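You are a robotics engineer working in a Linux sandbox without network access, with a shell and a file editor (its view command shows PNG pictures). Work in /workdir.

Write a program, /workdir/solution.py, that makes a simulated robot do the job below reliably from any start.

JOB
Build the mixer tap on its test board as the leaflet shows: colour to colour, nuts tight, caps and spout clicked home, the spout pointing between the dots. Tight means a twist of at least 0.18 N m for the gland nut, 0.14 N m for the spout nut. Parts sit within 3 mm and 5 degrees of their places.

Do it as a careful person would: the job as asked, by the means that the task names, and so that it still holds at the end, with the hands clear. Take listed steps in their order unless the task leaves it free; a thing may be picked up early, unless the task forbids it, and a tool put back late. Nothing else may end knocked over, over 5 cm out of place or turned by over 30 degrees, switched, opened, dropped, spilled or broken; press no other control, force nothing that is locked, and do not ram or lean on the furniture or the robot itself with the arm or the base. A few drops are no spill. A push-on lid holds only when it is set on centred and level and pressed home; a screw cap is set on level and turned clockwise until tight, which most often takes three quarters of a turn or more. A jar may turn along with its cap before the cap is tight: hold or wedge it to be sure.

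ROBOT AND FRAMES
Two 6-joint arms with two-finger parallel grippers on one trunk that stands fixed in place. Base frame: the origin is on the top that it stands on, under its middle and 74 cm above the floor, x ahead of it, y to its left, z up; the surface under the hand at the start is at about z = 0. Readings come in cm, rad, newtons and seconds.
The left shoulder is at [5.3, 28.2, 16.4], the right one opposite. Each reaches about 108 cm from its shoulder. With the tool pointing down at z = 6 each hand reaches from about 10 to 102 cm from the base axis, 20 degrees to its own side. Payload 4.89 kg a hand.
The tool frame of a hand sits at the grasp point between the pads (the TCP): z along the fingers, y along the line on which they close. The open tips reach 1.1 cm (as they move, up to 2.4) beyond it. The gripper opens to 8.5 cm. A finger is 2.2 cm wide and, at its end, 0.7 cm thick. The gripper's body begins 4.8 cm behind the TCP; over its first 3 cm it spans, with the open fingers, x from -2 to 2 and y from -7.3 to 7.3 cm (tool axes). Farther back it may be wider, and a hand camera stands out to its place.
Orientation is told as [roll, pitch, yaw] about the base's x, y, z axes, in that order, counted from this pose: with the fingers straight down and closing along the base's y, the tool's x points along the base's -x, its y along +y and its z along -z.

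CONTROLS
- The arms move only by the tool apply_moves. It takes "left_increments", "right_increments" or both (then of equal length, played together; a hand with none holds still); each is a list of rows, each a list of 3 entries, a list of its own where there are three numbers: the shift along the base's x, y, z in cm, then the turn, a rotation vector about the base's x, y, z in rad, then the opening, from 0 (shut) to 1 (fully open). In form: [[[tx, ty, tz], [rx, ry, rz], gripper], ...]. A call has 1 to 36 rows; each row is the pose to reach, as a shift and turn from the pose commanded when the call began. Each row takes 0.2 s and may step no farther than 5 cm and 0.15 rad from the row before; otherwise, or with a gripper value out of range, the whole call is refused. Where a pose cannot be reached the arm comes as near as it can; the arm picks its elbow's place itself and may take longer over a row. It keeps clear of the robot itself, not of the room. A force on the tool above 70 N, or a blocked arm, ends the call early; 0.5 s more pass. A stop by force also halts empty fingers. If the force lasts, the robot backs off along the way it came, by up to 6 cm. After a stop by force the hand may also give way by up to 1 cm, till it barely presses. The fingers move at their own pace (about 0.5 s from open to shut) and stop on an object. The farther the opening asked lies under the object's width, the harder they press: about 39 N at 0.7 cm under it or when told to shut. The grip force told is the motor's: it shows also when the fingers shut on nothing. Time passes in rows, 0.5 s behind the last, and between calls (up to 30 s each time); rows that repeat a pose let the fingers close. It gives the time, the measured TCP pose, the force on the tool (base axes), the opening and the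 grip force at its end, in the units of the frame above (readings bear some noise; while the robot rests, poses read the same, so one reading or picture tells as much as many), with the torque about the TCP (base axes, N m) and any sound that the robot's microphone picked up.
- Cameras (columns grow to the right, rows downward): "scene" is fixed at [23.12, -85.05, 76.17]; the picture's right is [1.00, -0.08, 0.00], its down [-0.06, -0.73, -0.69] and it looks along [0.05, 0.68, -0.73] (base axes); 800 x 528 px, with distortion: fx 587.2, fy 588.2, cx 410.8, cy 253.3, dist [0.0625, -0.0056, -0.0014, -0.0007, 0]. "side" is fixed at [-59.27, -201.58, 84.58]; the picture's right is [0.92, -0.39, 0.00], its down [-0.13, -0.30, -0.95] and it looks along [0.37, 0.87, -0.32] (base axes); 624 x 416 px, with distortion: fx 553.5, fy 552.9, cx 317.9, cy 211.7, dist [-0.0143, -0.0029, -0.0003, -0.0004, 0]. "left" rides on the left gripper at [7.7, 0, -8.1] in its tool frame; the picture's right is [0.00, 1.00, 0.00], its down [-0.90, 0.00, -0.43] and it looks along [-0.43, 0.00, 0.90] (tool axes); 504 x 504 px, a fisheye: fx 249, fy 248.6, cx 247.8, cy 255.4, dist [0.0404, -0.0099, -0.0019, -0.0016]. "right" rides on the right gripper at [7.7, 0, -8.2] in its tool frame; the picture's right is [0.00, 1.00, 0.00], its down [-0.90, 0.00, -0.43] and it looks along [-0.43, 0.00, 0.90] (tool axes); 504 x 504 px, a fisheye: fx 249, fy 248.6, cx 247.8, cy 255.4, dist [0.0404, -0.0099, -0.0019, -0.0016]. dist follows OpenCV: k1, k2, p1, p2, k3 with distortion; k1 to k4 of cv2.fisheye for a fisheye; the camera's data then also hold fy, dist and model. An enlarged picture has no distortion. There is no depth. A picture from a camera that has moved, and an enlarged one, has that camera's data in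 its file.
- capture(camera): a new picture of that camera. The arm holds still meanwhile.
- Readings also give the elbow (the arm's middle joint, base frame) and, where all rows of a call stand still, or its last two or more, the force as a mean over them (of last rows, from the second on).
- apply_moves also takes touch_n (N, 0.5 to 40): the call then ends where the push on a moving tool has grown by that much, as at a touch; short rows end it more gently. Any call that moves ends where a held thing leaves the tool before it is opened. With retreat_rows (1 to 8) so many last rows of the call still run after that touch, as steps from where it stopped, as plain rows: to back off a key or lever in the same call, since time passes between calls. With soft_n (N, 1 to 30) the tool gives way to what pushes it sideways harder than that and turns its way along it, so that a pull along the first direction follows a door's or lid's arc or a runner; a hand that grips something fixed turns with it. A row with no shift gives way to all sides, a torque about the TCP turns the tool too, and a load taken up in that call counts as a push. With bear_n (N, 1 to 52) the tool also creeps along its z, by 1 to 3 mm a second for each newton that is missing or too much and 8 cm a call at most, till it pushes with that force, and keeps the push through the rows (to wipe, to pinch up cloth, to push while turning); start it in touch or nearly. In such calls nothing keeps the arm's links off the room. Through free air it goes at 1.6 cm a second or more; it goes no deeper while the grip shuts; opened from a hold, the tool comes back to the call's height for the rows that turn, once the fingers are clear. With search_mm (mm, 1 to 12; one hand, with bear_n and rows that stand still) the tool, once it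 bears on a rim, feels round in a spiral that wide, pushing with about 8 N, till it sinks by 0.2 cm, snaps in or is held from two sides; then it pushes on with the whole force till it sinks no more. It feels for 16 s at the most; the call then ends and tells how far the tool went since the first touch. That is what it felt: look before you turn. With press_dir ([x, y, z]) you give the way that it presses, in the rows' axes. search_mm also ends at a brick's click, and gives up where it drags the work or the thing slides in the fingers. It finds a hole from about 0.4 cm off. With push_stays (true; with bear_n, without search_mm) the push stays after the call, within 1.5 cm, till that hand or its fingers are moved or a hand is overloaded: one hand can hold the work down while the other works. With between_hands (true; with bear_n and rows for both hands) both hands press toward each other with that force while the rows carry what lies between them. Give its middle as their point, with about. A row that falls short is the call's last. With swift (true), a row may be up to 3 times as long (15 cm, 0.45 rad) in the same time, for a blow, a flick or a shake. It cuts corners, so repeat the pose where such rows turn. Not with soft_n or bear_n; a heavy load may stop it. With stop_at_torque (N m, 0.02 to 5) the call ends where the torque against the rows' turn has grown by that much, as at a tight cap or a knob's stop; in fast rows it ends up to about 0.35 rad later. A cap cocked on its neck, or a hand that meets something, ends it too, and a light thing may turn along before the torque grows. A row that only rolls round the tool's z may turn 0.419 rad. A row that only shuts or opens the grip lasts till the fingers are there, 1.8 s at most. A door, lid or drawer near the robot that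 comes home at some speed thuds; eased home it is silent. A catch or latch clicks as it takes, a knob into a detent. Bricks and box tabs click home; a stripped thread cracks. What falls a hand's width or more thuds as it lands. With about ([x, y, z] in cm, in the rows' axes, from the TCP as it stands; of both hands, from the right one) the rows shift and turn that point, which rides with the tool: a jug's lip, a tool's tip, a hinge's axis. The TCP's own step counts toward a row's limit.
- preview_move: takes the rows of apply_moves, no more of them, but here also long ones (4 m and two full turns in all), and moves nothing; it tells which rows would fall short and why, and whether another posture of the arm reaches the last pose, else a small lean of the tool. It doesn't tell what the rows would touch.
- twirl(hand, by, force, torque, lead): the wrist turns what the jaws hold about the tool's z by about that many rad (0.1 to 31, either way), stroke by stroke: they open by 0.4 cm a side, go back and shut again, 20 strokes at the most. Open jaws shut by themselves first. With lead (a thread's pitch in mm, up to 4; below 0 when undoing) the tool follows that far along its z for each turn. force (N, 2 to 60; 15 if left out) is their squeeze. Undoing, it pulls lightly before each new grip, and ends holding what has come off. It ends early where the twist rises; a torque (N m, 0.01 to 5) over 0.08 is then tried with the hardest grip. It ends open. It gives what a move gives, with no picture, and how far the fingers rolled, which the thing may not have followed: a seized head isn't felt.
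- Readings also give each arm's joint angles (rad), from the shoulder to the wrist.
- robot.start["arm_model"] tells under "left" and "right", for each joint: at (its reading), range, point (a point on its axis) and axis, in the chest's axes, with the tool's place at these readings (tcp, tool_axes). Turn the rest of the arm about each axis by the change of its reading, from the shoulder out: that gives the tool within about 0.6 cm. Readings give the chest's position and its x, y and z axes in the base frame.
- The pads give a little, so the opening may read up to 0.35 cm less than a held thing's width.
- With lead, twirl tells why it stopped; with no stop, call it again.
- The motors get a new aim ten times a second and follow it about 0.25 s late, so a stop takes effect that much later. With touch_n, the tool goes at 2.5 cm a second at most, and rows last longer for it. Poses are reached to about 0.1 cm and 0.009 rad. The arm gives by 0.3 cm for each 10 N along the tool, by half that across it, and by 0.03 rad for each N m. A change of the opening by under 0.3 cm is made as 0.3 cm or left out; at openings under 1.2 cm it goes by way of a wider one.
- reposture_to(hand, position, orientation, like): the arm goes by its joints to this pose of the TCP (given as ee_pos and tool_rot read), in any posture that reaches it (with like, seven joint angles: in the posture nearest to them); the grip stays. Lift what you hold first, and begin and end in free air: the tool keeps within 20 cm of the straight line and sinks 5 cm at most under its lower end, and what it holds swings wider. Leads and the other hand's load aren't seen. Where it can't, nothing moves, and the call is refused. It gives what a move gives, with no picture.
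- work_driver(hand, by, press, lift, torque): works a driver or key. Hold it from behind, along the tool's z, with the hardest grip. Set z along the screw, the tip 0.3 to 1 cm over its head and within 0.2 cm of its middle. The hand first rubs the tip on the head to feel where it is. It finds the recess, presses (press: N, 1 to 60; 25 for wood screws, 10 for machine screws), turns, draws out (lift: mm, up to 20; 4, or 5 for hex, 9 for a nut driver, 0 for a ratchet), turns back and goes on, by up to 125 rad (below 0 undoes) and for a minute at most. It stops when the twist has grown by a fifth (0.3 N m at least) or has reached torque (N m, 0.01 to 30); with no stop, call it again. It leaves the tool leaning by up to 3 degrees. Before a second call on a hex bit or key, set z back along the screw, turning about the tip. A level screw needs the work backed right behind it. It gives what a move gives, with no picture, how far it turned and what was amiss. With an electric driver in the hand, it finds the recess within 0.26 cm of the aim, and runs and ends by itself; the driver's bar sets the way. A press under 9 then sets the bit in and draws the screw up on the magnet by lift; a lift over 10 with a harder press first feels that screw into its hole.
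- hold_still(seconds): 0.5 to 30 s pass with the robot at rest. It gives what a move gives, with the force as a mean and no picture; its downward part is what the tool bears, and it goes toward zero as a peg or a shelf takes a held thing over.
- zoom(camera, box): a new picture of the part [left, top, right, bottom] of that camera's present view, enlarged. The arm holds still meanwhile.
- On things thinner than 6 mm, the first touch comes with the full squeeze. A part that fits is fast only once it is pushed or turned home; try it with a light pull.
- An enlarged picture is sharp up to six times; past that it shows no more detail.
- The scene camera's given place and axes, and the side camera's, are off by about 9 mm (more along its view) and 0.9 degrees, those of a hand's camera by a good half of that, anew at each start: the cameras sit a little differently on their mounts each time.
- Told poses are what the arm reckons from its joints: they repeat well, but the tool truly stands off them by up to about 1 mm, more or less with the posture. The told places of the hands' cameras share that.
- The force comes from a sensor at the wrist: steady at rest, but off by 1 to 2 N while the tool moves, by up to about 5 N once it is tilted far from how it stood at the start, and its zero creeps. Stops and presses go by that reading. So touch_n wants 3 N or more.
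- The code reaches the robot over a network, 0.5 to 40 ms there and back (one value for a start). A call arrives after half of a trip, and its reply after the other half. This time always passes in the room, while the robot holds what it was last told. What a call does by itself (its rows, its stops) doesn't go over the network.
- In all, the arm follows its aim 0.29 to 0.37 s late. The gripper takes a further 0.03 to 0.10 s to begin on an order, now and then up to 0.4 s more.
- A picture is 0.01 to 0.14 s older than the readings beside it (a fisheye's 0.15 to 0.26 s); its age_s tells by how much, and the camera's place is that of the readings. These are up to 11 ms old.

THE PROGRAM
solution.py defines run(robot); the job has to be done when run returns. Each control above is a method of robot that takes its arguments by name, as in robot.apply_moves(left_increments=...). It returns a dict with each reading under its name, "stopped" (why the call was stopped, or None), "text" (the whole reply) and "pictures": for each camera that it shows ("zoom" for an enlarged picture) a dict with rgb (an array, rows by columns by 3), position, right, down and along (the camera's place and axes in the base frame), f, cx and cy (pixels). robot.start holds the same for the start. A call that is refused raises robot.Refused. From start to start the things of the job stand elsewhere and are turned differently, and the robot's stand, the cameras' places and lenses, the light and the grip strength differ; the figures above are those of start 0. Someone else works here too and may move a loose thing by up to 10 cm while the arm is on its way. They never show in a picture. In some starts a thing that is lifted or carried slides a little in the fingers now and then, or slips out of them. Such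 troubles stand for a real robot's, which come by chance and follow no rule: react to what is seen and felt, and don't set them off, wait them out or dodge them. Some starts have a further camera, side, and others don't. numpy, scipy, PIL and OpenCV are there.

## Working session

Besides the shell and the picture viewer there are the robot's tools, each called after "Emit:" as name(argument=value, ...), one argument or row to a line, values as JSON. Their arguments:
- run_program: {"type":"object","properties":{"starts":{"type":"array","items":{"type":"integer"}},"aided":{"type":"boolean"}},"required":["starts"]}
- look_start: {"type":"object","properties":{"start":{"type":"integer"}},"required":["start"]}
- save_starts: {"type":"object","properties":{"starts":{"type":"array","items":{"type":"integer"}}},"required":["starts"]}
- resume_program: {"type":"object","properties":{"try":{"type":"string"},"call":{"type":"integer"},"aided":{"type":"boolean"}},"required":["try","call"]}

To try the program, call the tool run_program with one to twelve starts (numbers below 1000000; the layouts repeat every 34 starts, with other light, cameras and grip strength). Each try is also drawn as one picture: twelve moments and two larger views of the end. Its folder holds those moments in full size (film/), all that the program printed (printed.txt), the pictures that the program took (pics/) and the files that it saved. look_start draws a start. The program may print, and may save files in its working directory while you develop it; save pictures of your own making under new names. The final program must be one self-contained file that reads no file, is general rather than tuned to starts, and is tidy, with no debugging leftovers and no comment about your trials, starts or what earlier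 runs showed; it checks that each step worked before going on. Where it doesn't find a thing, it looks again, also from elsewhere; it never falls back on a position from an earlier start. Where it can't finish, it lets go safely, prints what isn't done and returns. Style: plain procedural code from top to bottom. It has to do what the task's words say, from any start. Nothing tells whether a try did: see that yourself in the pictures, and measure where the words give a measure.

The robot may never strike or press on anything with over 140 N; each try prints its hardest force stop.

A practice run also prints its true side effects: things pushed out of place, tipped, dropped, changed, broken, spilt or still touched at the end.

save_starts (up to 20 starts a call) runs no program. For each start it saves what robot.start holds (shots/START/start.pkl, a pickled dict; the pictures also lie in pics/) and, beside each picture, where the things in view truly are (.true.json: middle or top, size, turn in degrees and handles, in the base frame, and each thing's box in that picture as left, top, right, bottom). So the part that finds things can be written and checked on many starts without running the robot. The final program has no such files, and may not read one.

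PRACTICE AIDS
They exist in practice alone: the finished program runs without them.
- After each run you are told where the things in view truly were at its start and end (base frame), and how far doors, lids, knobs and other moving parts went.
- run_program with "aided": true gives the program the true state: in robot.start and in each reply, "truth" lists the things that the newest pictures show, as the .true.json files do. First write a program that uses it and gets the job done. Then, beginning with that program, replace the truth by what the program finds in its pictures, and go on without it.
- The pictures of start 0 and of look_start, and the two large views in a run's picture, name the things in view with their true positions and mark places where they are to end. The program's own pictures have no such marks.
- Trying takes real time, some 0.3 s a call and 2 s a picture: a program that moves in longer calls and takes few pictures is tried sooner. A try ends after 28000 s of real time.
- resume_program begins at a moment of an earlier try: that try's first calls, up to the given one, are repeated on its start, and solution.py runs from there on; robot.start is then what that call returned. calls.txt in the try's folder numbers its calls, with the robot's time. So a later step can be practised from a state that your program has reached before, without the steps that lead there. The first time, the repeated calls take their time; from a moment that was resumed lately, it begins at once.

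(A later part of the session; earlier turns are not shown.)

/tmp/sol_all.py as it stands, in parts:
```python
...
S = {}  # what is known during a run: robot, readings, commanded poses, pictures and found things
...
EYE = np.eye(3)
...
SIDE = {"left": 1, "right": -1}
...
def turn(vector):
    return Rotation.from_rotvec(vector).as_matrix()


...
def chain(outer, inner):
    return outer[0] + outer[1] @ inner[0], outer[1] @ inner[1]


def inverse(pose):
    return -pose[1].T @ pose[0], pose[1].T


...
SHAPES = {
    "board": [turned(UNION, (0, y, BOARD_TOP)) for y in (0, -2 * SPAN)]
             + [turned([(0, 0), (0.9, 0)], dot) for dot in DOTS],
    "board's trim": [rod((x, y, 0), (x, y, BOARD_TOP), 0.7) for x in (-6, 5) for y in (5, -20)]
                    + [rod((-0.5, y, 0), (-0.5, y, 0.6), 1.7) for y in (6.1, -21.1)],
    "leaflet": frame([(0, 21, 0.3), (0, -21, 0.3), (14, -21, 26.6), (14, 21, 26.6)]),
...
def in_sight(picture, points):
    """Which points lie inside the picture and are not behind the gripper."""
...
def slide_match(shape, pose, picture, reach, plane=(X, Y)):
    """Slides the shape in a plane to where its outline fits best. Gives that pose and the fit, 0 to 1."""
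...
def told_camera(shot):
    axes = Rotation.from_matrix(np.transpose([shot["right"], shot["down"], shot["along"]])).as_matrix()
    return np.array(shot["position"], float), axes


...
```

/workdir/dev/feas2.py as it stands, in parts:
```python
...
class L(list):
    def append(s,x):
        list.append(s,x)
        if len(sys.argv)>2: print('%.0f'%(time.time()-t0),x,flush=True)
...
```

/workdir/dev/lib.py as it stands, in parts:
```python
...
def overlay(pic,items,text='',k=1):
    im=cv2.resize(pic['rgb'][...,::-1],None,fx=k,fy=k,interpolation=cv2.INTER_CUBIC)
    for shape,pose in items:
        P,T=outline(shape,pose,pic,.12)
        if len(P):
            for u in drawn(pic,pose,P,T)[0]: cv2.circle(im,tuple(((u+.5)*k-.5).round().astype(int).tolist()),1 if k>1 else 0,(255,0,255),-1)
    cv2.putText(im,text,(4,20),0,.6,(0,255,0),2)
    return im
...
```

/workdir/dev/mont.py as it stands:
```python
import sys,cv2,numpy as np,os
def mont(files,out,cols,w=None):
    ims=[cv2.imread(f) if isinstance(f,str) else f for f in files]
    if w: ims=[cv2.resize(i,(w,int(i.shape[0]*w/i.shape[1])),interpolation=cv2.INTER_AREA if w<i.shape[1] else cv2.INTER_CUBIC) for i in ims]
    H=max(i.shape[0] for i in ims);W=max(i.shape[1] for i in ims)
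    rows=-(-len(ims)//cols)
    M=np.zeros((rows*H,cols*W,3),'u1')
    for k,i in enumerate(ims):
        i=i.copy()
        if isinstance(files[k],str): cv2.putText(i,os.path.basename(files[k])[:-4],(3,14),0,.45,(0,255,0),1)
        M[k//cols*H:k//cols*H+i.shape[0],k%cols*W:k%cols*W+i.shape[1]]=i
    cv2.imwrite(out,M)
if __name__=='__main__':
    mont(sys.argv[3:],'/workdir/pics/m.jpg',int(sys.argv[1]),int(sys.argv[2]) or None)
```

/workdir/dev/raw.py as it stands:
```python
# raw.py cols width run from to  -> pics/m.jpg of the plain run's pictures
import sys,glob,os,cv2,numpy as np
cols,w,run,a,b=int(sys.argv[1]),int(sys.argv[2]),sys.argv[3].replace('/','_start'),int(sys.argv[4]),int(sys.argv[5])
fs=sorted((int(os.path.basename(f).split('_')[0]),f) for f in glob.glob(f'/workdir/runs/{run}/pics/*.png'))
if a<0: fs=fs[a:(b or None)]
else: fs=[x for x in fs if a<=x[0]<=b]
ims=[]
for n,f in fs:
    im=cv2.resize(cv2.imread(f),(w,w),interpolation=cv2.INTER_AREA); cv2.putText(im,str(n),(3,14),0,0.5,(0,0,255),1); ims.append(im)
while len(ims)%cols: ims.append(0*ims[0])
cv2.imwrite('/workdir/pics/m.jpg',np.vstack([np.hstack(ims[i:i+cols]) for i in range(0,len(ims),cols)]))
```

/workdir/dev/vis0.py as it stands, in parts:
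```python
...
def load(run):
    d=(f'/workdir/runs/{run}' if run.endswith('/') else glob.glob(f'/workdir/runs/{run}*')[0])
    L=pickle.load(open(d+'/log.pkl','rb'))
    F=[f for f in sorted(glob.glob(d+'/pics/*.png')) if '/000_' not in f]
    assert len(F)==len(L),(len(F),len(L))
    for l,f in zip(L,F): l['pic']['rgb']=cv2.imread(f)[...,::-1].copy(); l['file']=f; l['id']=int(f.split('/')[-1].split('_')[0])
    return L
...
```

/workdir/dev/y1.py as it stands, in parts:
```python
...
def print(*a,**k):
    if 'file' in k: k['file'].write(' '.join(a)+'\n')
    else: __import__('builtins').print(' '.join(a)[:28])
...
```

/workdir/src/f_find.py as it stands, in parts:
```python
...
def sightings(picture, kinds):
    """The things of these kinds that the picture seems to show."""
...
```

Emit:
run_program(
  starts=[105,106,107,108,109,110,111,112,126,129,155,200],
)

```text
start 105: the program ran to its end; ended at 1831 s after 944 calls; force stops 0; side effects: none; picture: runs/072_start105/film.png
truly, at the start (base frame, cm): mixer body middle [21.1, 44.2, 3.1], turned 139.0 degrees; wall rose middle [27.1, -19.2, 0.8], turned 116.0 degrees; union seal middle [22.1, 0.1, 0.4], turned 141.0 degrees; red cartridge middle [39.4, -9.0, 3.5], turned -36.0 degrees; valve cover middle [48.6, 52.8, 1.0], turned -7.0 degrees; cross lever middle [47.5, 2.5, 0.9], turned -67.0 degrees; wall rose middle [14.2, 3.5, 0.8], turned -86.0 degrees; union seal middle [45.7, -17.6, 0.4], turned 118.0 degrees; blue cartridge middle [13.0, -13.7, 3.5], turned -30.0 degrees; valve cover middle [22.7, 27.4, 1.0], turned -47.0 degrees; cross lever middle [10.4, -26.4, 0.9], turned -115.0 degrees; spout bush middle [38.0, -24.1, 1.6], turned 72.0 degrees; spout ring middle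 [47.5, -29.1, 0.4], turned 42.0 degrees; gland nut middle [42.0, 24.2, 0.7], turned -72.0 degrees; red index cap middle [30.6, 34.1, 0.6], turned 2.0 degrees; gland nut middle [35.5, 40.6, 0.7], turned -91.0 degrees
truly, at the end (base frame, cm): mixer body middle [31.5, 15.0, 6.7], turned -91.0 degrees; wall rose middle [31.5, 22.5, 2.6], turned 161.0 degrees; union seal middle [31.6, 7.5, 5.4], turned 65.0 degrees; red cartridge middle [31.6, 22.5, 10.5], turned -6.0 degrees; valve cover middle [31.4, 7.5, 10.5], turned 159.0 degrees; cross lever middle [31.6, 22.5, 12.4], turned -90.0 degrees; wall rose middle [31.5, 7.5, 2.6], turned -11.0 degrees; union seal middle [31.5, 22.5, 5.4], turned 146.0 degrees; blue cartridge middle [31.5, 7.5, 10.5], turned -30.0 degrees; valve cover middle [31.6, 22.5, 10.5], turned 28.0 degrees; cross lever middle [31.4, 7.5, 12.4], turned -90.0 degrees; spout bush middle [31.6, 15.0, 9.0], turned 116.0 degrees; spout ring middle [31.5, 15.0, 10.2], turned 89.0 degrees; gland nut middle [31.4, 7.5, 9.9], turned -101.0 degrees; red index cap middle [31.6, 22.5, 14.0], turned -28.0 degrees; gland nut middle [31.6, 22.5, 9.9], turned -99.0 degrees
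The tap is built.

start 106: the program ran to its end; ended at 2291 s after 1108 calls; force stops 0; side effects: none; picture: runs/072_start106/film.png
truly, at the start (base frame, cm): mixer body middle [17.5, 27.5, 3.1], turned 55.0 degrees; wall rose middle [12.2, 2.7, 0.8], turned -2.0 degrees; union seal middle [33.0, -22.2, 0.4], turned 82.0 degrees; red cartridge middle [24.1, 10.6, 3.5], turned 176.0 degrees; valve cover middle [33.9, 51.4, 1.0], turned 169.0 degrees; cross lever middle [40.3, 12.2, 0.9], turned -91.0 degrees; wall rose middle [43.4, -10.0, 0.8], turned 155.0 degrees; union seal middle [33.1, -14.2, 0.4], turned 4.0 degrees; blue cartridge middle [38.3, -18.0, 3.5], turned 104.0 degrees; valve cover middle [61.2, 36.4, 1.0], turned 100.0 degrees; cross lever middle [20.8, -10.0, 0.9], turned -43.0 degrees; spout bush middle [58.7, -23.2, 1.6], turned 145.0 degrees; spout ring middle [17.2, -32.0, 0.4], turned 154.0 degrees; gland nut middle [43.9, 27.0, 0.7], turned -55.0 degrees; red index cap middle [36.1, 44.2, 0.6], turned -60.0 degrees; gland nut middle [34.0, 37.6, 0.7], turned -120.0 degrees
truly, at the end (base frame, cm): mixer body middle [31.5, 15.0, 6.7], turned -90.0 degrees; wall rose middle [31.5, 7.5, 2.6], turned 72.0 degrees; union seal middle [31.5, 7.5, 5.4], turned 41.0 degrees; red cartridge middle [31.5, 22.6, 10.5], turned -155.0 degrees; valve cover middle [31.5, 22.6, 10.5], turned 87.0 degrees; cross lever middle [31.5, 7.6, 12.4], turned 90.0 degrees; wall rose middle [31.5, 22.5, 2.6], turned -145.0 degrees; union seal middle [31.5, 22.5, 5.4], turned 49.0 degrees; blue cartridge middle [31.5, 7.6, 10.5], turned 133.0 degrees; valve cover middle [31.5, 7.6, 10.5], turned 104.0 degrees; cross lever middle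 [31.5, 22.6, 12.4], turned -90.0 degrees; spout bush middle [31.5, 15.1, 9.0], turned 174.0 degrees; spout ring middle [31.5, 15.1, 10.2], turned 155.0 degrees; gland nut middle [31.5, 22.5, 9.9], turned -66.0 degrees; red index cap middle [31.5, 22.6, 14.0], turned -105.0 degrees; gland nut middle [31.4, 7.5, 9.9], turned -87.0 degrees
The spout has slipped from the fingers; looking for it.
The spout has slipped from the fingers; looking for it.
The tap is built.

start 107: the program ran to its end; ended at 2284 s after 1188 calls; force stops 0; side effects: none; picture: runs/072_start107/film.png
truly, at the start (base frame, cm): mixer body middle [19.8, 27.7, 3.1], turned 14.0 degrees; wall rose middle [43.3, -22.1, 0.8], turned -35.0 degrees; union seal middle [51.9, -22.2, 0.4], turned 34.0 degrees; red cartridge middle [12.2, 2.1, 3.5], turned 152.0 degrees; valve cover middle [49.4, 30.5, 1.0], turned 138.0 degrees; cross lever middle [14.8, -9.1, 0.9], turned 117.0 degrees; wall rose middle [56.9, -39.4, 0.8], turned 0.0 degrees; union seal middle [18.8, -18.6, 0.4], turned 89.0 degrees; blue cartridge middle [35.2, -31.4, 3.5], turned 136.0 degrees; valve cover middle [39.7, 1.7, 1.0], turned 70.0 degrees; cross lever middle [42.2, -13.1, 0.9], turned 175.0 degrees; spout bush middle [39.2, -44.7, 1.6], turned 88.0 degrees; spout ring middle [22.9, -33.6, 0.4], turned -47.0 degrees; gland nut middle [27.8, 18.3, 0.7], turned -92.0 degrees; red index cap middle [44.3, 19.9, 0.6], turned -74.0 degrees; gland nut middle [41.0, 30.2, 0.7], turned -44.0 degrees
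truly, at the end (base frame, cm): mixer body middle [31.5, 0.0, 6.7], turned -91.0 degrees; wall rose middle [31.5, 7.5, 2.6], turned -20.0 degrees; union seal middle [31.5, 7.5, 5.4], turned 79.0 degrees; valve cover middle [31.6, 7.5, 10.5], turned 138.0 degrees; cross lever middle [31.4, -7.5, 12.4], turned -90.0 degrees; wall rose middle [31.5, -7.6, 2.6], turned 45.0 degrees; union seal middle [31.5, -7.6, 5.4], turned 107.0 degrees; blue cartridge middle [31.4, -7.5, 10.5], turned -115.0 degrees; valve cover middle [31.4, -7.5, 10.5], turned -64.0 degrees; cross lever middle [31.6, 7.5, 12.4], turned 90.0 degrees; spout bush middle [31.5, 0.0, 9.0], turned 162.0 degrees; spout ring middle [31.5, 0.0, 10.2], turned -38.0 degrees; gland nut middle [31.4, -7.5, 9.9], turned -78.0 degrees; red index cap middle [31.6, 7.6, 14.0], turned -104.0 degrees; gland nut middle [31.6, 7.5, 9.9], turned -41.0 degrees; blue index cap middle [31.4, -7.5, 14.0], turned 180.0 degrees
The union seal has slipped from the fingers; looking for it.
The cartridge has slipped from the fingers; looking for it.
The cartridge has slipped from the fingers; looking for it.
The gland nut has slipped from the fingers; looking for it.
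The spout nut has slipped from the fingers; looking for it.
The cross lever has slipped from the fingers; looking for it.
The tap is built.

start 108: the program ran to its end; ended at 1923 s after 965 calls; force stops 0; side effects: none; picture: runs/072_start108/film.png
truly, at the start (base frame, cm): mixer body middle [20.9, 26.5, 3.1], turned 70.0 degrees; wall rose middle [36.3, -21.6, 0.8], turned -161.0 degrees; union seal middle [45.7, -29.2, 0.4], turned 38.0 degrees; red cartridge middle [34.8, -38.4, 3.5], turned 156.0 degrees; valve cover middle [33.2, 47.6, 1.0], turned 160.0 degrees; cross lever middle [5.1, -20.7, 0.9], turned 101.0 degrees; wall rose middle [24.2, -23.5, 0.8], turned -129.0 degrees; union seal middle [44.1, -10.2, 0.4], turned -35.0 degrees; blue cartridge middle [22.2, -33.9, 3.5], turned -75.0 degrees; valve cover middle [38.9, 5.7, 1.0], turned -77.0 degrees; cross lever middle [46.7, -20.4, 0.9], turned -106.0 degrees; spout bush middle [23.7, -4.5, 1.6], turned 0.0 degrees; spout ring middle [32.2, -32.6, 0.4], turned 23.0 degrees; gland nut middle [38.1, 27.0, 0.7], turned -118.0 degrees; red index cap middle [46.9, 36.5, 0.6], turned 136.0 degrees; gland nut middle [31.4, 38.4, 0.7], turned -121.0 degrees
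truly, at the end (base frame, cm): mixer body middle [31.5, 10.0, 6.7], turned -90.0 degrees; wall rose middle [31.5, 17.5, 2.6], turned -131.0 degrees; union seal middle [31.6, 2.5, 5.4], turned 103.0 degrees; red cartridge middle [31.6, 17.6, 10.5], turned -129.0 degrees; valve cover middle [31.6, 17.5, 10.5], turned 85.0 degrees; cross lever middle [31.5, 2.4, 12.4], turned 90.0 degrees; wall rose middle [31.5, 2.5, 2.6], turned -99.0 degrees; union seal middle [31.6, 17.5, 5.4], turned -5.0 degrees; blue cartridge middle [31.5, 2.5, 10.5], turned -46.0 degrees; valve cover middle [31.6, 2.5, 10.5], turned 59.0 degrees; cross lever middle [31.6, 17.6, 12.4], turned -90.0 degrees; spout bush middle [31.5, 10.0, 9.0], turned -75.0 degrees; spout ring middle [31.5, 10.0, 10.2], turned 52.0 degrees; gland nut middle [31.6, 17.5, 9.9], turned -26.0 degrees; red index cap middle [31.6, 17.6, 14.0], turned 106.0 degrees; gland nut middle [31.5, 2.5, 9.9], turned -177.0 degrees
The union seal has slipped from the fingers; looking for it.
The tap is built.

start 109: the program ran to its end; ended at 1917 s after 959 calls; force stops 0; side effects: none; picture: runs/072_start109/film.png
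truly, at the start (base frame, cm): mixer body middle [52.5, 26.2, 3.1], turned -172.0 degrees; wall rose middle [20.4, -46.9, 0.8], turned 148.0 degrees; union seal middle [26.9, -26.9, 0.4], turned -70.0 degrees; red cartridge middle [44.9, -20.1, 3.5], turned 179.0 degrees; valve cover middle [23.2, 19.0, 1.0], turned 153.0 degrees; cross lever middle [37.6, 7.1, 0.9], turned -52.0 degrees; wall rose middle [54.1, -33.6, 0.8], turned 74.0 degrees; union seal middle [45.5, -26.9, 0.4], turned -43.0 degrees; blue cartridge middle [33.3, -25.5, 3.5], turned -1.0 degrees; valve cover middle [51.2, 47.2, 1.0], turned -94.0 degrees; cross lever middle [7.6, -20.7, 0.9], turned 42.0 degrees; spout bush middle [35.8, -56.7, 1.6], turned -110.0 degrees; spout ring middle [38.3, -21.9, 0.4], turned -176.0 degrees; gland nut middle [38.1, 16.8, 0.7], turned 100.0 degrees; red index cap middle [33.8, 24.0, 0.6], turned -126.0 degrees; gland nut middle [30.7, 14.5, 0.7], turned -74.0 degrees
truly, at the end (base frame, cm): mixer body middle [31.5, -5.0, 6.7], turned -91.0 degrees; wall rose middle [31.5, -12.6, 2.6], turned -122.0 degrees; union seal middle [31.5, -12.5, 5.4], turned -98.0 degrees; red cartridge middle [31.6, 2.5, 10.5], turned -151.0 degrees; valve cover middle [31.5, 2.5, 10.5], turned 104.0 degrees; cross lever middle [31.4, -12.5, 12.4], turned 90.0 degrees; wall rose middle [31.5, 2.4, 2.6], turned 90.0 degrees; union seal middle [31.5, 2.5, 5.4], turned -26.0 degrees; blue cartridge middle [31.5, -12.5, 10.5], turned 14.0 degrees; valve cover middle [31.4, -12.5, 10.5], turned -154.0 degrees; cross lever middle [31.6, 2.5, 12.4], turned 90.0 degrees; spout bush middle [31.5, -5.0, 9.0], turned -21.0 degrees; spout ring middle [31.5, -5.0, 10.2], turned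 -151.0 degrees; gland nut middle [31.6, 2.5, 9.9], turned 119.0 degrees; red index cap middle [31.6, 2.5, 14.0], turned -156.0 degrees; gland nut middle [31.4, -12.5, 9.9], turned -120.0 degrees
The tap is built.

start 110: the program ran to its end; ended at 1958 s after 964 calls; force stops 0; side effects: none; picture: runs/072_start110/film.png
truly, at the start (base frame, cm): mixer body middle [20.6, 22.5, 3.1], turned 123.0 degrees; wall rose middle [22.4, -11.8, 0.8], turned -53.0 degrees; union seal middle [28.2, -25.5, 0.4], turned -21.0 degrees; red cartridge middle [40.9, -33.5, 3.5], turned -11.0 degrees; valve cover middle [14.3, -0.9, 1.0], turned 127.0 degrees; cross lever middle [30.8, -53.7, 0.9], turned -107.0 degrees; wall rose middle [17.9, -34.1, 0.8], turned 134.0 degrees; union seal middle [45.3, -25.3, 0.4], turned 110.0 degrees; blue cartridge middle [37.7, -13.4, 3.5], turned -48.0 degrees; valve cover middle [48.7, 27.5, 1.0], turned 125.0 degrees; cross lever middle [29.3, -43.8, 0.9], turned 86.0 degrees; spout bush middle [13.8, -25.9, 1.6], turned -112.0 degrees; spout ring middle [51.4, -19.1, 0.4], turned 137.0 degrees; gland nut middle [39.5, 8.1, 0.7], turned -85.0 degrees; red index cap middle [48.3, 10.7, 0.6], turned 51.0 degrees; gland nut middle [37.2, 26.0, 0.7], turned -81.0 degrees
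truly, at the end (base frame, cm): mixer body middle [31.5, -5.0, 6.7], turned -91.0 degrees; wall rose middle [31.5, 2.5, 2.6], turned 0.0 degrees; union seal middle [31.6, 2.5, 5.4], turned 8.0 degrees; red cartridge middle [31.6, 2.6, 10.5], turned 48.0 degrees; valve cover middle [31.5, -12.5, 10.5], turned 37.0 degrees; cross lever middle [31.6, 2.7, 12.4], turned 90.0 degrees; wall rose middle [31.5, -12.5, 2.6], turned -152.0 degrees; union seal middle [31.5, -12.5, 5.4], turned 123.0 degrees; blue cartridge middle [31.4, -12.4, 10.5], turned -18.0 degrees; valve cover middle [31.5, 2.6, 10.5], turned 124.0 degrees; cross lever middle [31.4, -12.4, 12.4], turned 90.0 degrees; spout bush middle [31.5, -5.0, 9.0], turned -97.0 degrees; spout ring middle [31.6, -5.0, 10.2], turned 147.0 degrees; gland nut middle [31.4, -12.5, 9.9], turned -51.0 degrees; red index cap middle [31.6, 2.6, 14.0], turned 36.0 degrees; gland nut middle [31.6, 2.5, 9.9], turned -108.0 degrees
The tap is built.

start 111: the program ran to its end; ended at 2508 s after 1262 calls; force stops 0; side effects: none; picture: runs/072_start111/film.png
truly, at the start (base frame, cm): mixer body middle [16.6, 18.8, 3.1], turned 96.0 degrees; wall rose middle [10.9, -57.8, 0.8], turned 19.0 degrees; union seal middle [20.2, -22.0, 0.4], turned -135.0 degrees; red cartridge middle [33.8, -35.5, 3.5], turned -129.0 degrees; valve cover middle [29.6, 35.5, 1.0], turned -145.0 degrees; cross lever middle [40.1, -18.7, 0.9], turned -45.0 degrees; wall rose middle [37.5, -49.5, 0.8], turned -156.0 degrees; union seal middle [24.3, -31.5, 0.4], turned 136.0 degrees; blue cartridge middle [46.4, -37.2, 3.5], turned -113.0 degrees; valve cover middle [17.0, -9.5, 1.0], turned 28.0 degrees; cross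 lever middle [40.5, -35.9, 0.9], turned -119.0 degrees; spout bush middle [20.7, -26.6, 1.6], turned 103.0 degrees; spout ring middle [28.1, -49.8, 0.4], turned -85.0 degrees; gland nut middle [29.7, 4.1, 0.7], turned -96.0 degrees; red index cap middle [31.7, 14.6, 0.6], turned -103.0 degrees; gland nut middle [37.9, 14.0, 0.7], turned 147.0 degrees
truly, at the end (base frame, cm): mixer body middle [31.5, -15.0, 6.7], turned -90.0 degrees; wall rose middle [31.5, -22.5, 2.6], turned 94.0 degrees; union seal middle [31.5, -7.5, 5.4], turned -121.0 degrees; red cartridge middle [31.5, -7.6, 10.5], turned -130.0 degrees; valve cover middle [31.5, -22.6, 10.5], turned -96.0 degrees; cross lever middle [31.5, -7.6, 12.4], turned -91.0 degrees; wall rose middle [31.5, -7.5, 2.6], turned -86.0 degrees; union seal middle [31.5, -22.5, 5.4], turned 165.0 degrees; blue cartridge middle [31.5, -22.6, 10.5], turned -113.0 degrees; valve cover middle [31.5, -7.6, 10.5], turned 72.0 degrees; cross lever middle [31.4, -22.6, 12.4], turned -90.0 degrees; spout bush middle [31.5, -15.1, 9.0], turned 43.0 degrees; spout ring middle [31.5, -15.1, 10.2], turned -6.0 degrees; gland nut middle [31.5, -7.5, 9.9], turned -78.0 degrees; red index cap middle [31.5, -7.5, 14.0], turned -118.0 degrees; gland nut middle [31.5, -22.5, 9.9], turned 105.0 degrees
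The cross lever has slipped from the fingers; looking for it.
The tap is built.

start 112: the program ran to its end; ended at 1873 s after 991 calls; force stops 0; side effects: none; picture: runs/072_start112/film.png
truly, at the start (base frame, cm): mixer body middle [8.8, 22.3, 3.1], turned -93.0 degrees; wall rose middle [10.2, 6.6, 0.8], turned -30.0 degrees; union seal middle [31.5, -18.8, 0.4], turned -32.0 degrees; red cartridge middle [36.8, -42.5, 3.5], turned 109.0 degrees; valve cover middle [19.9, 7.2, 1.0], turned -52.0 degrees; cross lever middle [13.5, -28.9, 0.9], turned 89.0 degrees; wall rose middle [43.4, -19.9, 0.8], turned -58.0 degrees; union seal middle [30.4, -27.1, 0.4], turned -32.0 degrees; blue cartridge middle [49.7, -33.4, 3.5], turned -131.0 degrees; valve cover middle [48.2, 31.1, 1.0], turned -42.0 degrees; cross lever middle [45.8, 3.6, 0.9], turned -139.0 degrees; spout bush middle [23.7, -2.4, 1.6], turned 79.0 degrees; spout ring middle [19.5, -9.5, 0.4], turned 108.0 degrees; gland nut middle [34.5, 25.3, 0.7], turned -80.0 degrees; red index cap middle [46.0, 21.8, 0.6], turned -82.0 degrees; gland nut middle [35.5, 35.3, 0.7], turned -85.0 degrees
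truly, at the end (base frame, cm): mixer body middle [31.5, 5.0, 6.7], turned -91.0 degrees; wall rose middle [31.5, -2.5, 2.6], turned 30.0 degrees; union seal middle [31.5, 12.5, 5.4], turned -2.0 degrees; red cartridge middle [31.6, 12.5, 10.5], turned 148.0 degrees; valve cover middle [31.6, 12.5, 10.5], turned -85.0 degrees; cross lever middle [31.4, -2.5, 12.4], turned 90.0 degrees; wall rose middle [31.5, 12.4, 2.6], turned -15.0 degrees; union seal middle [31.5, -2.5, 5.4], turned -19.0 degrees; blue cartridge middle [31.4, -2.5, 10.5], turned -117.0 degrees; valve cover middle [31.4, -2.5, 10.5], turned 151.0 degrees; cross lever middle [31.6, 12.5, 12.4], turned 90.0 degrees; spout bush middle [31.6, 5.0, 9.0], turned 33.0 degrees; spout ring middle [31.5, 5.0, 10.2], turned 111.0 degrees; gland nut middle [31.4, -2.5, 9.9], turned -164.0 degrees; red index cap middle [31.6, 12.5, 14.0], turned -97.0 degrees; gland nut middle [31.6, 12.5, 9.9], turned -143.0 degrees
The wall rose has slipped from the fingers; looking for it.
The mixer body has slipped from the fingers; looking for it.
The valve cover has slipped from the fingers; looking for it.
The tap is built.

start 126: the program ran to its end; ended at 2012 s after 1048 calls; force stops 0; side effects: none; picture: runs/072_start126/film.png
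truly, at the start (base frame, cm): mixer body middle [27.3, 45.6, 3.1], turned 87.0 degrees; wall rose middle [49.1, 0.9, 0.8], turned -180.0 degrees; union seal middle [18.9, -4.1, 0.4], turned 122.0 degrees; red cartridge middle [23.0, -26.0, 3.5], turned 119.0 degrees; valve cover middle [8.3, 14.9, 1.0], turned -146.0 degrees; cross lever middle [19.0, 11.0, 0.9], turned 41.0 degrees; wall rose middle [34.8, -33.0, 0.8], turned -73.0 degrees; union seal middle [40.3, -19.9, 0.4], turned -170.0 degrees; blue cartridge middle [42.3, 2.2, 3.5], turned -168.0 degrees; valve cover middle [57.7, 34.2, 1.0], turned 108.0 degrees; cross lever middle [13.1, -8.1, 0.9], turned -80.0 degrees; spout bush middle [43.8, -11.0, 1.6], turned -149.0 degrees; spout ring middle [55.1, -28.7, 0.4], turned 36.0 degrees; gland nut middle [38.4, 20.3, 0.7], turned -94.0 degrees; red index cap middle [41.4, 37.8, 0.6], turned -61.0 degrees; gland nut middle [33.7, 34.9, 0.7], turned -82.0 degrees
truly, at the end (base frame, cm): mixer body middle [31.5, 10.0, 6.7], turned -91.0 degrees; wall rose middle [31.5, 2.5, 2.6], turned 180.0 degrees; union seal middle [31.5, 2.5, 5.4], turned 163.0 degrees; red cartridge middle [31.6, 17.5, 10.5], turned 163.0 degrees; valve cover middle [31.4, 2.6, 10.5], turned -131.0 degrees; cross lever middle [31.6, 17.5, 12.4], turned 90.0 degrees; wall rose middle [31.5, 17.5, 2.6], turned -42.0 degrees; union seal middle [31.6, 17.5, 5.4], turned -141.0 degrees; blue cartridge middle [31.5, 2.5, 10.5], turned -169.0 degrees; valve cover middle [31.6, 17.5, 10.5], turned 93.0 degrees; cross lever middle [31.5, 2.5, 12.4], turned -90.0 degrees; spout bush middle [31.5, 10.0, 9.0], turned 138.0 degrees; spout ring middle [31.5, 10.1, 10.2], turned 46.0 degrees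; gland nut middle [31.4, 2.5, 9.9], turned 22.0 degrees; red index cap middle [31.6, 17.5, 14.0], turned -60.0 degrees; gland nut middle [31.6, 17.5, 9.9], turned -125.0 degrees
The spout bush has slipped from the fingers; looking for it.
The spout nut has slipped from the fingers; looking for it.
The cross lever has slipped from the fingers; looking for it.
The tap is built.

start 129: the program ran to its end; ended at 2804 s after 1969 calls; force stops 0; side effects: tap ring on the floor; picture: runs/072_start129/film.png
truly, at the start (base frame, cm): mixer body middle [29.4, 59.8, 3.1], turned -99.0 degrees; wall rose middle [22.6, 18.3, 0.8], turned 66.0 degrees; union seal middle [32.6, -9.4, 0.4], turned -22.0 degrees; red cartridge middle [39.3, 13.5, 3.5], turned -151.0 degrees; valve cover middle [22.4, 43.9, 1.0], turned 154.0 degrees; cross lever middle [59.6, -23.3, 0.9], turned 54.0 degrees; wall rose middle [14.4, -13.1, 0.8], turned -70.0 degrees; union seal middle [38.6, -5.9, 0.4], turned -109.0 degrees; blue cartridge middle [15.8, -30.9, 3.5], turned 155.0 degrees; valve cover middle [48.6, 28.7, 1.0], turned 120.0 degrees; cross lever middle [51.0, -3.7, 0.9], turned 96.0 degrees; spout bush middle [15.3, 7.8, 1.6], turned 124.0 degrees; spout ring middle [38.1, 0.5, 0.4], turned -70.0 degrees; gland nut middle [41.7, 23.6, 0.7], turned -96.0 degrees; red index cap middle [36.2, 35.0, 0.6], turned -125.0 degrees; gland nut middle [29.6, 41.7, 0.7], turned -103.0 degrees
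truly, at the end (base frame, cm): mixer body middle [31.4, 15.0, 6.7], turned -90.0 degrees; wall rose middle [31.5, 7.5, 2.6], turned 36.0 degrees; union seal middle [31.5, 22.5, 5.4], turned -29.0 degrees; red cartridge middle [31.5, 22.5, 10.5], turned -136.0 degrees; valve cover middle [22.4, 43.9, 1.0], turned 154.0 degrees; cross lever middle [59.6, -23.3, 0.9], turned 54.0 degrees; wall rose middle [31.5, 22.5, 2.6], turned 20.0 degrees; union seal middle [31.5, 7.5, 5.4], turned 148.0 degrees; blue cartridge middle [31.4, 7.5, 10.5], turned -146.0 degrees; valve cover middle [48.6, 28.7, 1.0], turned 120.0 degrees; cross lever middle [51.0, -3.7, 0.9], turned 96.0 degrees; spout bush middle [31.5, 15.0, 9.0], turned -161.0 degrees; spout ring middle [74.4, 44.8, -73.6], turned 165.0 degrees; gland nut middle [31.4, 22.5, 9.9], turned -95.0 degrees; red index cap middle [36.2, 35.0, 0.6], turned -125.0 degrees; gland nut middle [31.4, 7.5, 9.9], turned -143.0 degrees
The union seal has slipped from the fingers; looking for it.
The union seal has slipped from the fingers; looking for it.
The spout ring has slipped from the fingers; looking for it.
Not fitted: spout ring, spout nut, valve cover, valve cover, cross lever, cross lever, index cap, index cap, spout

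start 155: the program ran to its end; ended at 2453 s after 1259 calls; force stops 0; side effects: none; picture: runs/072_start155/film.png
truly, at the start (base frame, cm): mixer body middle [36.1, 38.4, 3.1], turned -177.0 degrees; wall rose middle [19.3, -21.9, 0.8], turned -161.0 degrees; union seal middle [15.7, -34.9, 0.4], turned -10.0 degrees; red cartridge middle [36.1, -44.4, 3.5], turned -175.0 degrees; valve cover middle [5.5, 21.9, 1.0], turned -116.0 degrees; cross lever middle [-3.8, -10.3, 0.9], turned -162.0 degrees; wall rose middle [6.8, -28.8, 0.8], turned 112.0 degrees; union seal middle [27.8, -32.7, 0.4], turned 133.0 degrees; blue cartridge middle [34.2, -15.6, 3.5], turned -5.0 degrees; valve cover middle [24.4, 21.9, 1.0], turned -73.0 degrees; cross lever middle [10.9, -6.7, 0.9], turned -39.0 degrees; spout bush middle [39.5, -18.7, 1.6], turned 9.0 degrees; spout ring middle [34.1, -29.2, 0.4], turned -175.0 degrees; gland nut middle [15.3, 23.7, 0.7], turned -62.0 degrees; red index cap middle [35.8, 15.2, 0.6], turned -62.0 degrees; gland nut middle [25.8, 29.5, 0.7], turned -120.0 degrees
truly, at the end (base frame, cm): mixer body middle [21.5, 0.0, 6.7], turned -90.0 degrees; wall rose middle [21.5, 7.5, 2.6], turned -147.0 degrees; union seal middle [21.5, -7.5, 5.4], turned 80.0 degrees; red cartridge middle [21.5, 7.6, 10.5], turned -85.0 degrees; valve cover middle [21.5, -7.5, 10.5], turned -117.0 degrees; cross lever middle [21.6, 7.6, 12.4], turned -90.0 degrees; wall rose middle [21.5, -7.4, 2.6], turned 160.0 degrees; union seal middle [21.6, 7.5, 5.4], turned -154.0 degrees; blue cartridge middle [21.5, -7.5, 10.5], turned 24.0 degrees; valve cover middle [21.5, 7.6, 10.5], turned -57.0 degrees; cross lever middle [21.5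, -7.4, 12.4], turned -89.0 degrees; spout bush middle [21.5, 0.0, 9.0], turned 4.0 degrees; spout ring middle [21.5, 0.0, 10.2], turned 174.0 degrees; gland nut middle [21.4, -7.5, 9.9], turned -86.0 degrees; red index cap middle [21.5, 7.6, 14.0], turned -47.0 degrees; gland nut middle [21.5, 7.5, 9.9], turned 141.0 degrees
The valve cover has slipped from the fingers; looking for it.
The tap is built.

start 200: the program ran to its end; ended at 1297 s after 636 calls; force stops 0; side effects: none; picture: runs/072_start200/film.png
truly, at the start (base frame, cm): mixer body middle [2.8, 22.4, 3.1], turned -114.0 degrees; wall rose middle [34.0, -23.2, 0.8], turned 130.0 degrees; union seal middle [25.8, -50.4, 0.4], turned 106.0 degrees; red cartridge middle [17.7, -60.9, 3.5], turned -28.0 degrees; valve cover middle [27.2, -11.2, 1.0], turned -9.0 degrees; cross lever middle [25.3, -33.8, 0.9], turned 69.0 degrees; wall rose middle [-9.2, -54.9, 0.8], turned -66.0 degrees; union seal middle [26.8, -70.0, 0.4], turned 137.0 degrees; blue cartridge middle [35.6, -16.0, 3.5], turned -16.0 degrees; valve cover middle [32.1, 10.7, 1.0], turned 177.0 degrees; cross lever middle [36.0, -62.5, 0.9], turned -116.0 degrees; spout bush middle [10.0, -59.2, 1.6], turned -173.0 degrees; spout ring middle [3.6, -26.2, 0.4], turned -14.0 degrees; gland nut middle [12.1, 1.1, 0.7], turned -119.0 degrees; red index cap middle [20.3, -1.4, 0.6], turned -85.0 degrees; gland nut middle [20.5, 6.6, 0.7], turned -107.0 degrees
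truly, at the end (base frame, cm): mixer body middle [2.7, 23.2, 3.1], turned -117.0 degrees; wall rose middle [16.5, -12.5, 2.6], turned 115.0 degrees; union seal middle [16.5, -27.5, 5.4], turned 164.0 degrees; red cartridge middle [42.0, 28.0, 3.5], turned 3.0 degrees; valve cover middle [27.2, -11.2, 1.0], turned -9.0 degrees; cross lever middle [25.3, -33.8, 0.9], turned 69.0 degrees; wall rose middle [16.5, -27.5, 2.6], turned -18.0 degrees; union seal middle [16.5, -12.4, 5.4], turned -102.0 degrees; blue cartridge middle [35.6, -16.0, 3.5], turned -16.0 degrees; valve cover middle [32.1, 10.7, 1.0], turned 177.0 degrees; cross lever middle [42.0, 16.0, 0.9], turned 59.0 degrees; spout bush middle [32.0, 32.0, 1.6], turned -113.0 degrees; spout ring middle [3.6, -26.2, 0.4], turned -14.0 degrees; gland nut middle [12.1, 1.1, 0.7], turned -119.0 degrees; red index cap middle [20.3, -1.4, 0.6], turned -85.0 degrees; gland nut middle [20.5, 6.6, 0.7], turned -107.0 degrees
Not fitted: mixer body, cartridge, cartridge, gland nut, gland nut, spout bush, spout ring, spout nut, valve cover, valve cover, cross lever, cross lever, index cap, index cap, spout
```

```bash
cd /workdir; tail -190 runs/072_start200/calls.txt | awk '{c=substr($4,1,1); if(c=="p"){n++} else {if(n)printf "p%d ",n; n=0; printf "%s:%d%s ", $1,$2,(c=="z"?"Z":"")}}'; python dev/raw.py 6 250 072/200 -12 0
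```

```text
447:843 448:844 449:846 450:847 451:848 452:849 453:850 454:851 455:853 456:854 457:856 p1 459:859 460:859Z p1 462:861 463:861Z p1 465:870 466:875 467:881 468:882 p2 471:889 472:894 473:899 474:899Z p1 476:905 477:909 478:909Z p1 480:914 481:920 482:920Z 483:922 484:924 485:925 486:927 p1 488:933 489:933Z 490:935 491:937 492:939 493:940 494:942 p1 496:945 497:948 498:949 499:950 500:951 501:953 502:954 503:955 504:956 505:957 506:958 507:959 508:961 509:963 510:964 p1 512:967 513:967Z p1 515:970 516:970Z p1 518:975 519:980 520:984 p1 522:987 523:1009 p2 526:1015 527:1019 528:1019Z 529:1022 530:1024 531:1026 p1 533:1031 534:1036 535:1039 536:1042 537:1043 538:1046 539:1047 p1 541:1051 542:1051Z p1 544:1055 545:1055Z p1 547:1058 548:1058Z p1 550:1060 551:1060Z 552:1067 p2 555:1073 556:1078 557:1083 558:1085 559:1085Z 560:1088 561:1089 562:1091 p1 564:1097 565:1102 566:1108 567:1110 568:1112 569:1114 570:1115 p1 572:1121 573:1127 574:1127Z p1 576:1133 577:1133Z p1 579:1136 580:1136Z p1 582:1140 583:1140Z 584:1144 p2 587:1152 588:1157 589:1162 590:1165 591:1165Z 592:1167 593:1169 594:1171 p1 596:1177 597:1182 598:1185 599:1187 600:1189 601:1191 602:1193 p1 604:1196 605:1196Z p1 607:1200 608:1200Z p1 610:1203 611:1203Z p1 613:1207 614:1207Z p1 616:1219 617:1224 618:1229 619:1233 p1 621:1247 622:1247Z 623:1247Z 624:1247Z 625:1247Z p1 627:1254 628:1254Z p1 630:1258 631:1258Z p1 633:1261 634:1261Z p1 636:1297 
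```

View /workdir/pics/m.jpg

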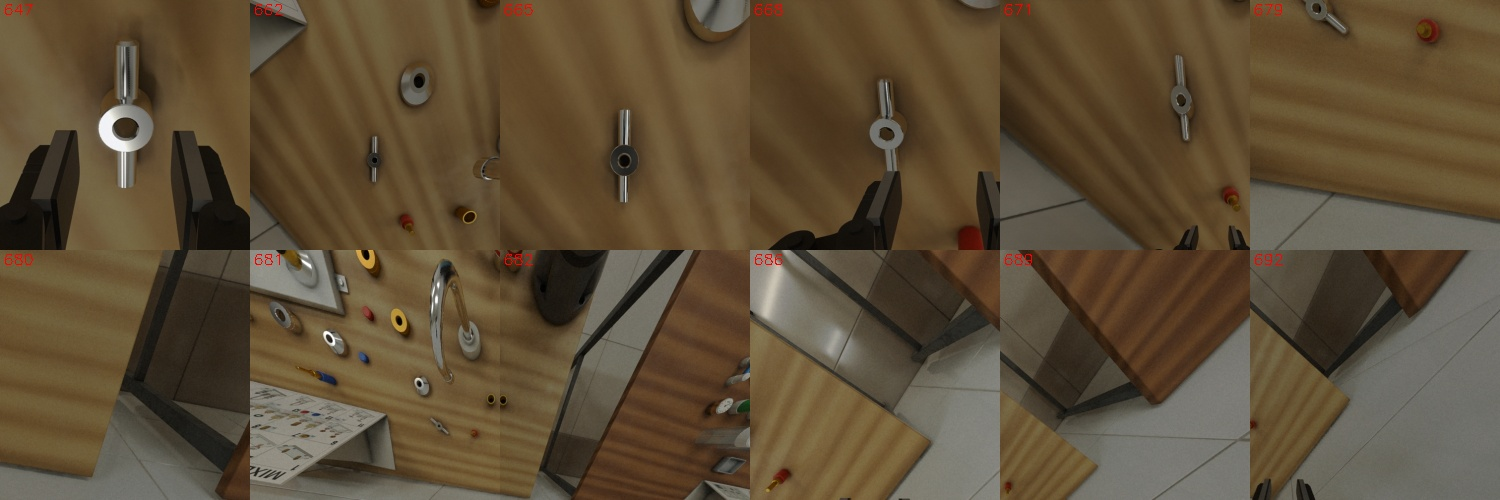

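```bash
cd /workdir/dev; cat ../src/f_find.py | sed -n 1,116p; cat >> lib.py <<'E'
def rawpics(run,a=1,b=99999,gap=4.0):
    import os
    m=np.array([7.7,0,-8.15]),Rotation.from_matrix(np.transpose([[0,1,0],[-.903,0,-.43],[-.43,0,.903]])).as_matrix()
    S['mount']={'left':m,'right':m}; S['fix']={h:(np.zeros(3),EYE) for h in SIDE}; out={}
    for f in glob.glob(f'/workdir/runs/{run}/pics/*_zoom.png'):
        n=int(os.path.basename(f).split('_')[0])
        if a<=n<=b:
            j=json.load(open(f[:-3]+'json')); c=told_camera(j); im=cv2.imread(f)[...,::-1].copy()
            ray=c[1]@np.r_[(len(im)/2-np.array([j['cx'],j['cy']]))/j['f'],1]
            out[n]={'rgb':im,'f':j['f'],'centre':np.array([j['cx'],j['cy']]),'hand':'left','told':c,'edges':{},'tool':chain(c,inverse(m)),'gap':gap,'at':c[0]+ray*(1-c[0][2])/ray[2],'half':14}
    return dict(sorted(out.items()))
E
cat > t_b.py <<'E'
from lib import *
P=rawpics('072_start200',1,170); ims=[]; B=(np.array([2.8,22.4,0]),turn(np.radians(-114)*Z))
for n,p in P.items():
    if in_sight(p,B[0][None]+3*Z)[0]:
        s=sightings(p,['mixer body']); print(n,np.round(p['told'][0]),np.round(p['at']),[(np.round(t['pose'][0][:2]),round(t['fit'],2)) for t in s],round(slide_match(SHAPES['mixer body'],B,p,1.5)[1],2))
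        ims.append(overlay(p,[],str(n)))
mont(ims,'/workdir/pics/m.jpg',4,380)
E
python t_b.py
```

```text
# ---------------------------------------------------------------- finding things

# the circles (radius, height) by which each standing thing is first noticed from above
RINGS = {
    "board": [(1.2, 5.0), (0.5, 6.4)], "stand": [(2.6, 3.3)],
    "wall rose": [(2.8, 0.9), (1.8, 1.5), (1.3, 1.5)], "union seal": [(1.2, 0.8), (0.77, 0.8)],
    "mixer body": [(1.9, 5.3), (1.56, 6.2), (1.3, 6.2)], "cartridge": [(1.1, 3.0), (0.7, 4.4)],
    "gland nut": [(1.87, 1.5), (0.82, 1.5)], "spout bush": [(1.18, 3.1), (0.98, 3.1)],
    "spout ring": [(1.57, 0.8), (1.27, 0.8)], "spout nut": [(1.97, 2.0), (1.0, 2.0)],
    "valve cover": [(2.3, 0.9), (1.3, 2.0), (0.77, 2.0)], "cross lever": [(1.08, 1.8), (0.52, 1.8)],
    "index cap": [(0.95, 0.9)],
}
# the colours that each thing may show on circles (radius, height); the first is taken as its own
SWATCHES = {
    "board": [(0.95, 5.0, "brass"), (3.0, BOARD_TOP, "grey")], "stand": [(2.0, 3.3, "grey")],
    "wall rose": [(1.55, 1.5, "grey black")], "union seal": [(1.0, 0.8, "black")],
    "mixer body": [(1.42, 6.2, "brass wood")], "cartridge": [(1.0, 2.6, "red blue"), (0.2, 6.8, "brass wood")],
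    "gland nut": [(1.35, 1.45, "brass")], "spout bush": [(1.08, 3.1, "brass")],
    "spout ring": [(1.41, 0.7, "green")], "spout nut": [(1.5, 2.0, "grey black")],
    "valve cover": [(1.03, 2.0, "grey black")], "cross lever": [(0.8, 1.8, "grey black")],
    "index cap": [(0.7, 1.1, "red blue"), (0.25, 1.1, "red blue")],
}
# red less green and green less blue, as shares of the brightness
HUES = {"red": (0.56, 0.1), "blue": (-0.12, -0.28), "green": (-0.48, 0.42), "brass": (0.18, 0.4),
        "wood": (0.15, 0.25), "grey": (0.02, 0.05)}
GRAIN = 1 / 12  # cm for each pixel of a view from above


def colours_at(picture, pose, points):
    """The names of the colours that the picture shows at these points of a thing."""
    shades = sample(picture["rgb"], project(picture, points @ pose[1].T + pose[0])[None])[0].astype(float)
    hues = -np.diff(shades) / (shades.max(1, keepdims=True) + 10)
    names = np.array(list(HUES))[cdist(hues, list(HUES.values())).argmin(1)]
    dark = shades.max(1) < 0.5 * np.median(picture["rgb"][::8, ::8].max(2))
    return np.where((names == "grey") & dark, "black", names).tolist()


def colour_at(picture, pose, points):
    names = colours_at(picture, pose, points)
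    return max(names, key=names.count)


def band_votes(picture, pose):
    """Above zero where the mixer body shows its blue band along its x axis and its red one against it."""
    eye, votes = chain(inverse(pose), camera(picture))[0], 0
    for end in (1, -1):
        band = np.vstack([circle(1.92, z) for z in (2.4, 2.6, 2.8)])
        facing = (band * [1, 1, 0]) @ (eye - end * SPAN * X) > 1.92 ** 2
        names = np.array(colours_at(picture, pose, band + end * SPAN * X))[facing]
        votes += end * (sum(names == "blue") - sum(names == "red"))
    return votes


def ring_map(field, radius):
    """How well a circle of this radius fits about each pixel of an edge field."""
    reach = int(radius / GRAIN) + 3
    y, x = np.mgrid[-reach:reach + 1, -reach:reach + 1]
    band = np.exp(-(np.hypot(x, y) - radius / GRAIN) ** 2)
    waves = np.cos(2 * np.arctan2(y, x)), np.sin(2 * np.arctan2(y, x))
    return sum(cv2.filter2D(field[..., i] / (field[..., 2] + 20), -1, band * waves[i] / band.sum()) for i in (0, 1))


def candidates(picture, kinds):
    """Yields (kind, place) wherever the picture shows the circles of one of these kinds."""
    size = int(2.3 * picture["half"] / GRAIN)
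    corner = picture["at"][:2] - size * GRAIN / 2
    square = np.float32([(0, 0), (size, 0), (size, size), (0, size)])
    fields = {}
    for height in {z for kind in kinds for _, z in RINGS[kind]}:
        pixels = project(picture, np.c_[corner + square * GRAIN, np.full(4, height)])
        view = cv2.warpPerspective(picture["rgb"], cv2.getPerspectiveTransform(np.float32(pixels), square),
                                   (size, size), borderMode=cv2.BORDER_REPLICATE)
        fields[height] = edge_field(view, 0.8)
    for kind in kinds:
        fits = np.mean([ring_map(fields[z], radius) for radius, z in RINGS[kind]], 0)
        peaks = np.argwhere((fits == cv2.dilate(fits, np.ones((25, 25)))) & (fits > 0.33))
        for row, column in sorted(peaks, key=lambda peak: -fits[tuple(peak)])[:12]:
            yield kind, np.r_[corner + GRAIN * np.array([column, row]), 0]


def sightings(picture, kinds):
    """The things of these kinds that the picture seems to show."""
    found = []
    for kind, place in candidates(picture, kinds):
        shape, pose = SHAPES[kind], (place, EYE)
        swatches = SWATCHES[kind] + [(RINGS[kind][0][0] + 1.5, 0, "wood brass")] * (kind != "board")
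        colours = [colour_at(picture, pose, circle(radius, z)) for radius, z, _ in swatches]
        if (in_sight(picture, place + circle(*RINGS[kind][0])).mean() < 0.8
                or any(colour not in allowed for colour, (_, _, allowed) in zip(colours, swatches))):
            continue
        if len(shape) > 1:
            pose = refine(shape, spin_match(shape, pose, picture), [picture], turns=(Z,))[0]
        pose, fit = slide_match(shape, pose, picture, 0.3)
        if kind == "mixer body" and band_votes(picture, pose) < 0:
            pose = chain(pose, HALF_TURN)
        if fit > 0.55:
            proof = (fit - 0.4) * len(outline(shape, pose, picture)[0]) ** 0.5
            found.append({"kind": kind, "shape": shape, "pose": pose, "colour": colours[0], "fit": fit,
                          "eye": camera(picture)[0], "proof": proof})
    return found


def hidden(eye, point, solids):
    """Whether the line of sight through the point down to the table meets one of the solids."""
    line = np.linspace(eye + (point - eye) * eye[2] / (eye[2] - point[2]), eye, 150)
    return bool(solids) and gaps(np.c_[line, np.full(len(line), 0.5)], solids).min() < 0


def add_things(found):
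    """Adds the sightings, the surest first, that nothing already known accounts for."""
    for thing in sorted(found, key=lambda thing: -thing["proof"]):
        solids = S["fixtures"] + [one for known in S["things"] for one in solids_of(known["shape"], known["pose"])]
        if not hidden(thing["eye"], thing["pose"][0] + RINGS[thing["kind"]][0][1] * Z, solids):
            S["things"].append(thing)


14 [23. 16. 46.] [-1. 11.  1.] [(array([ 2., 23.]), 0.65)] 0.66
15 [23. 16. 46.] [16. 39.  1.] [] 0.66
16 [23. 16. 46.] [28. 49.  1.] [] 0.64
19 [23. 10. 45.] [26. 47.  1.] [] 0.66
73 [19. 11. 46.] [11. 26.  1.] [] 0.37
75 [19. 11. 46.] [-4.  3.  1.] [] 0.71
```

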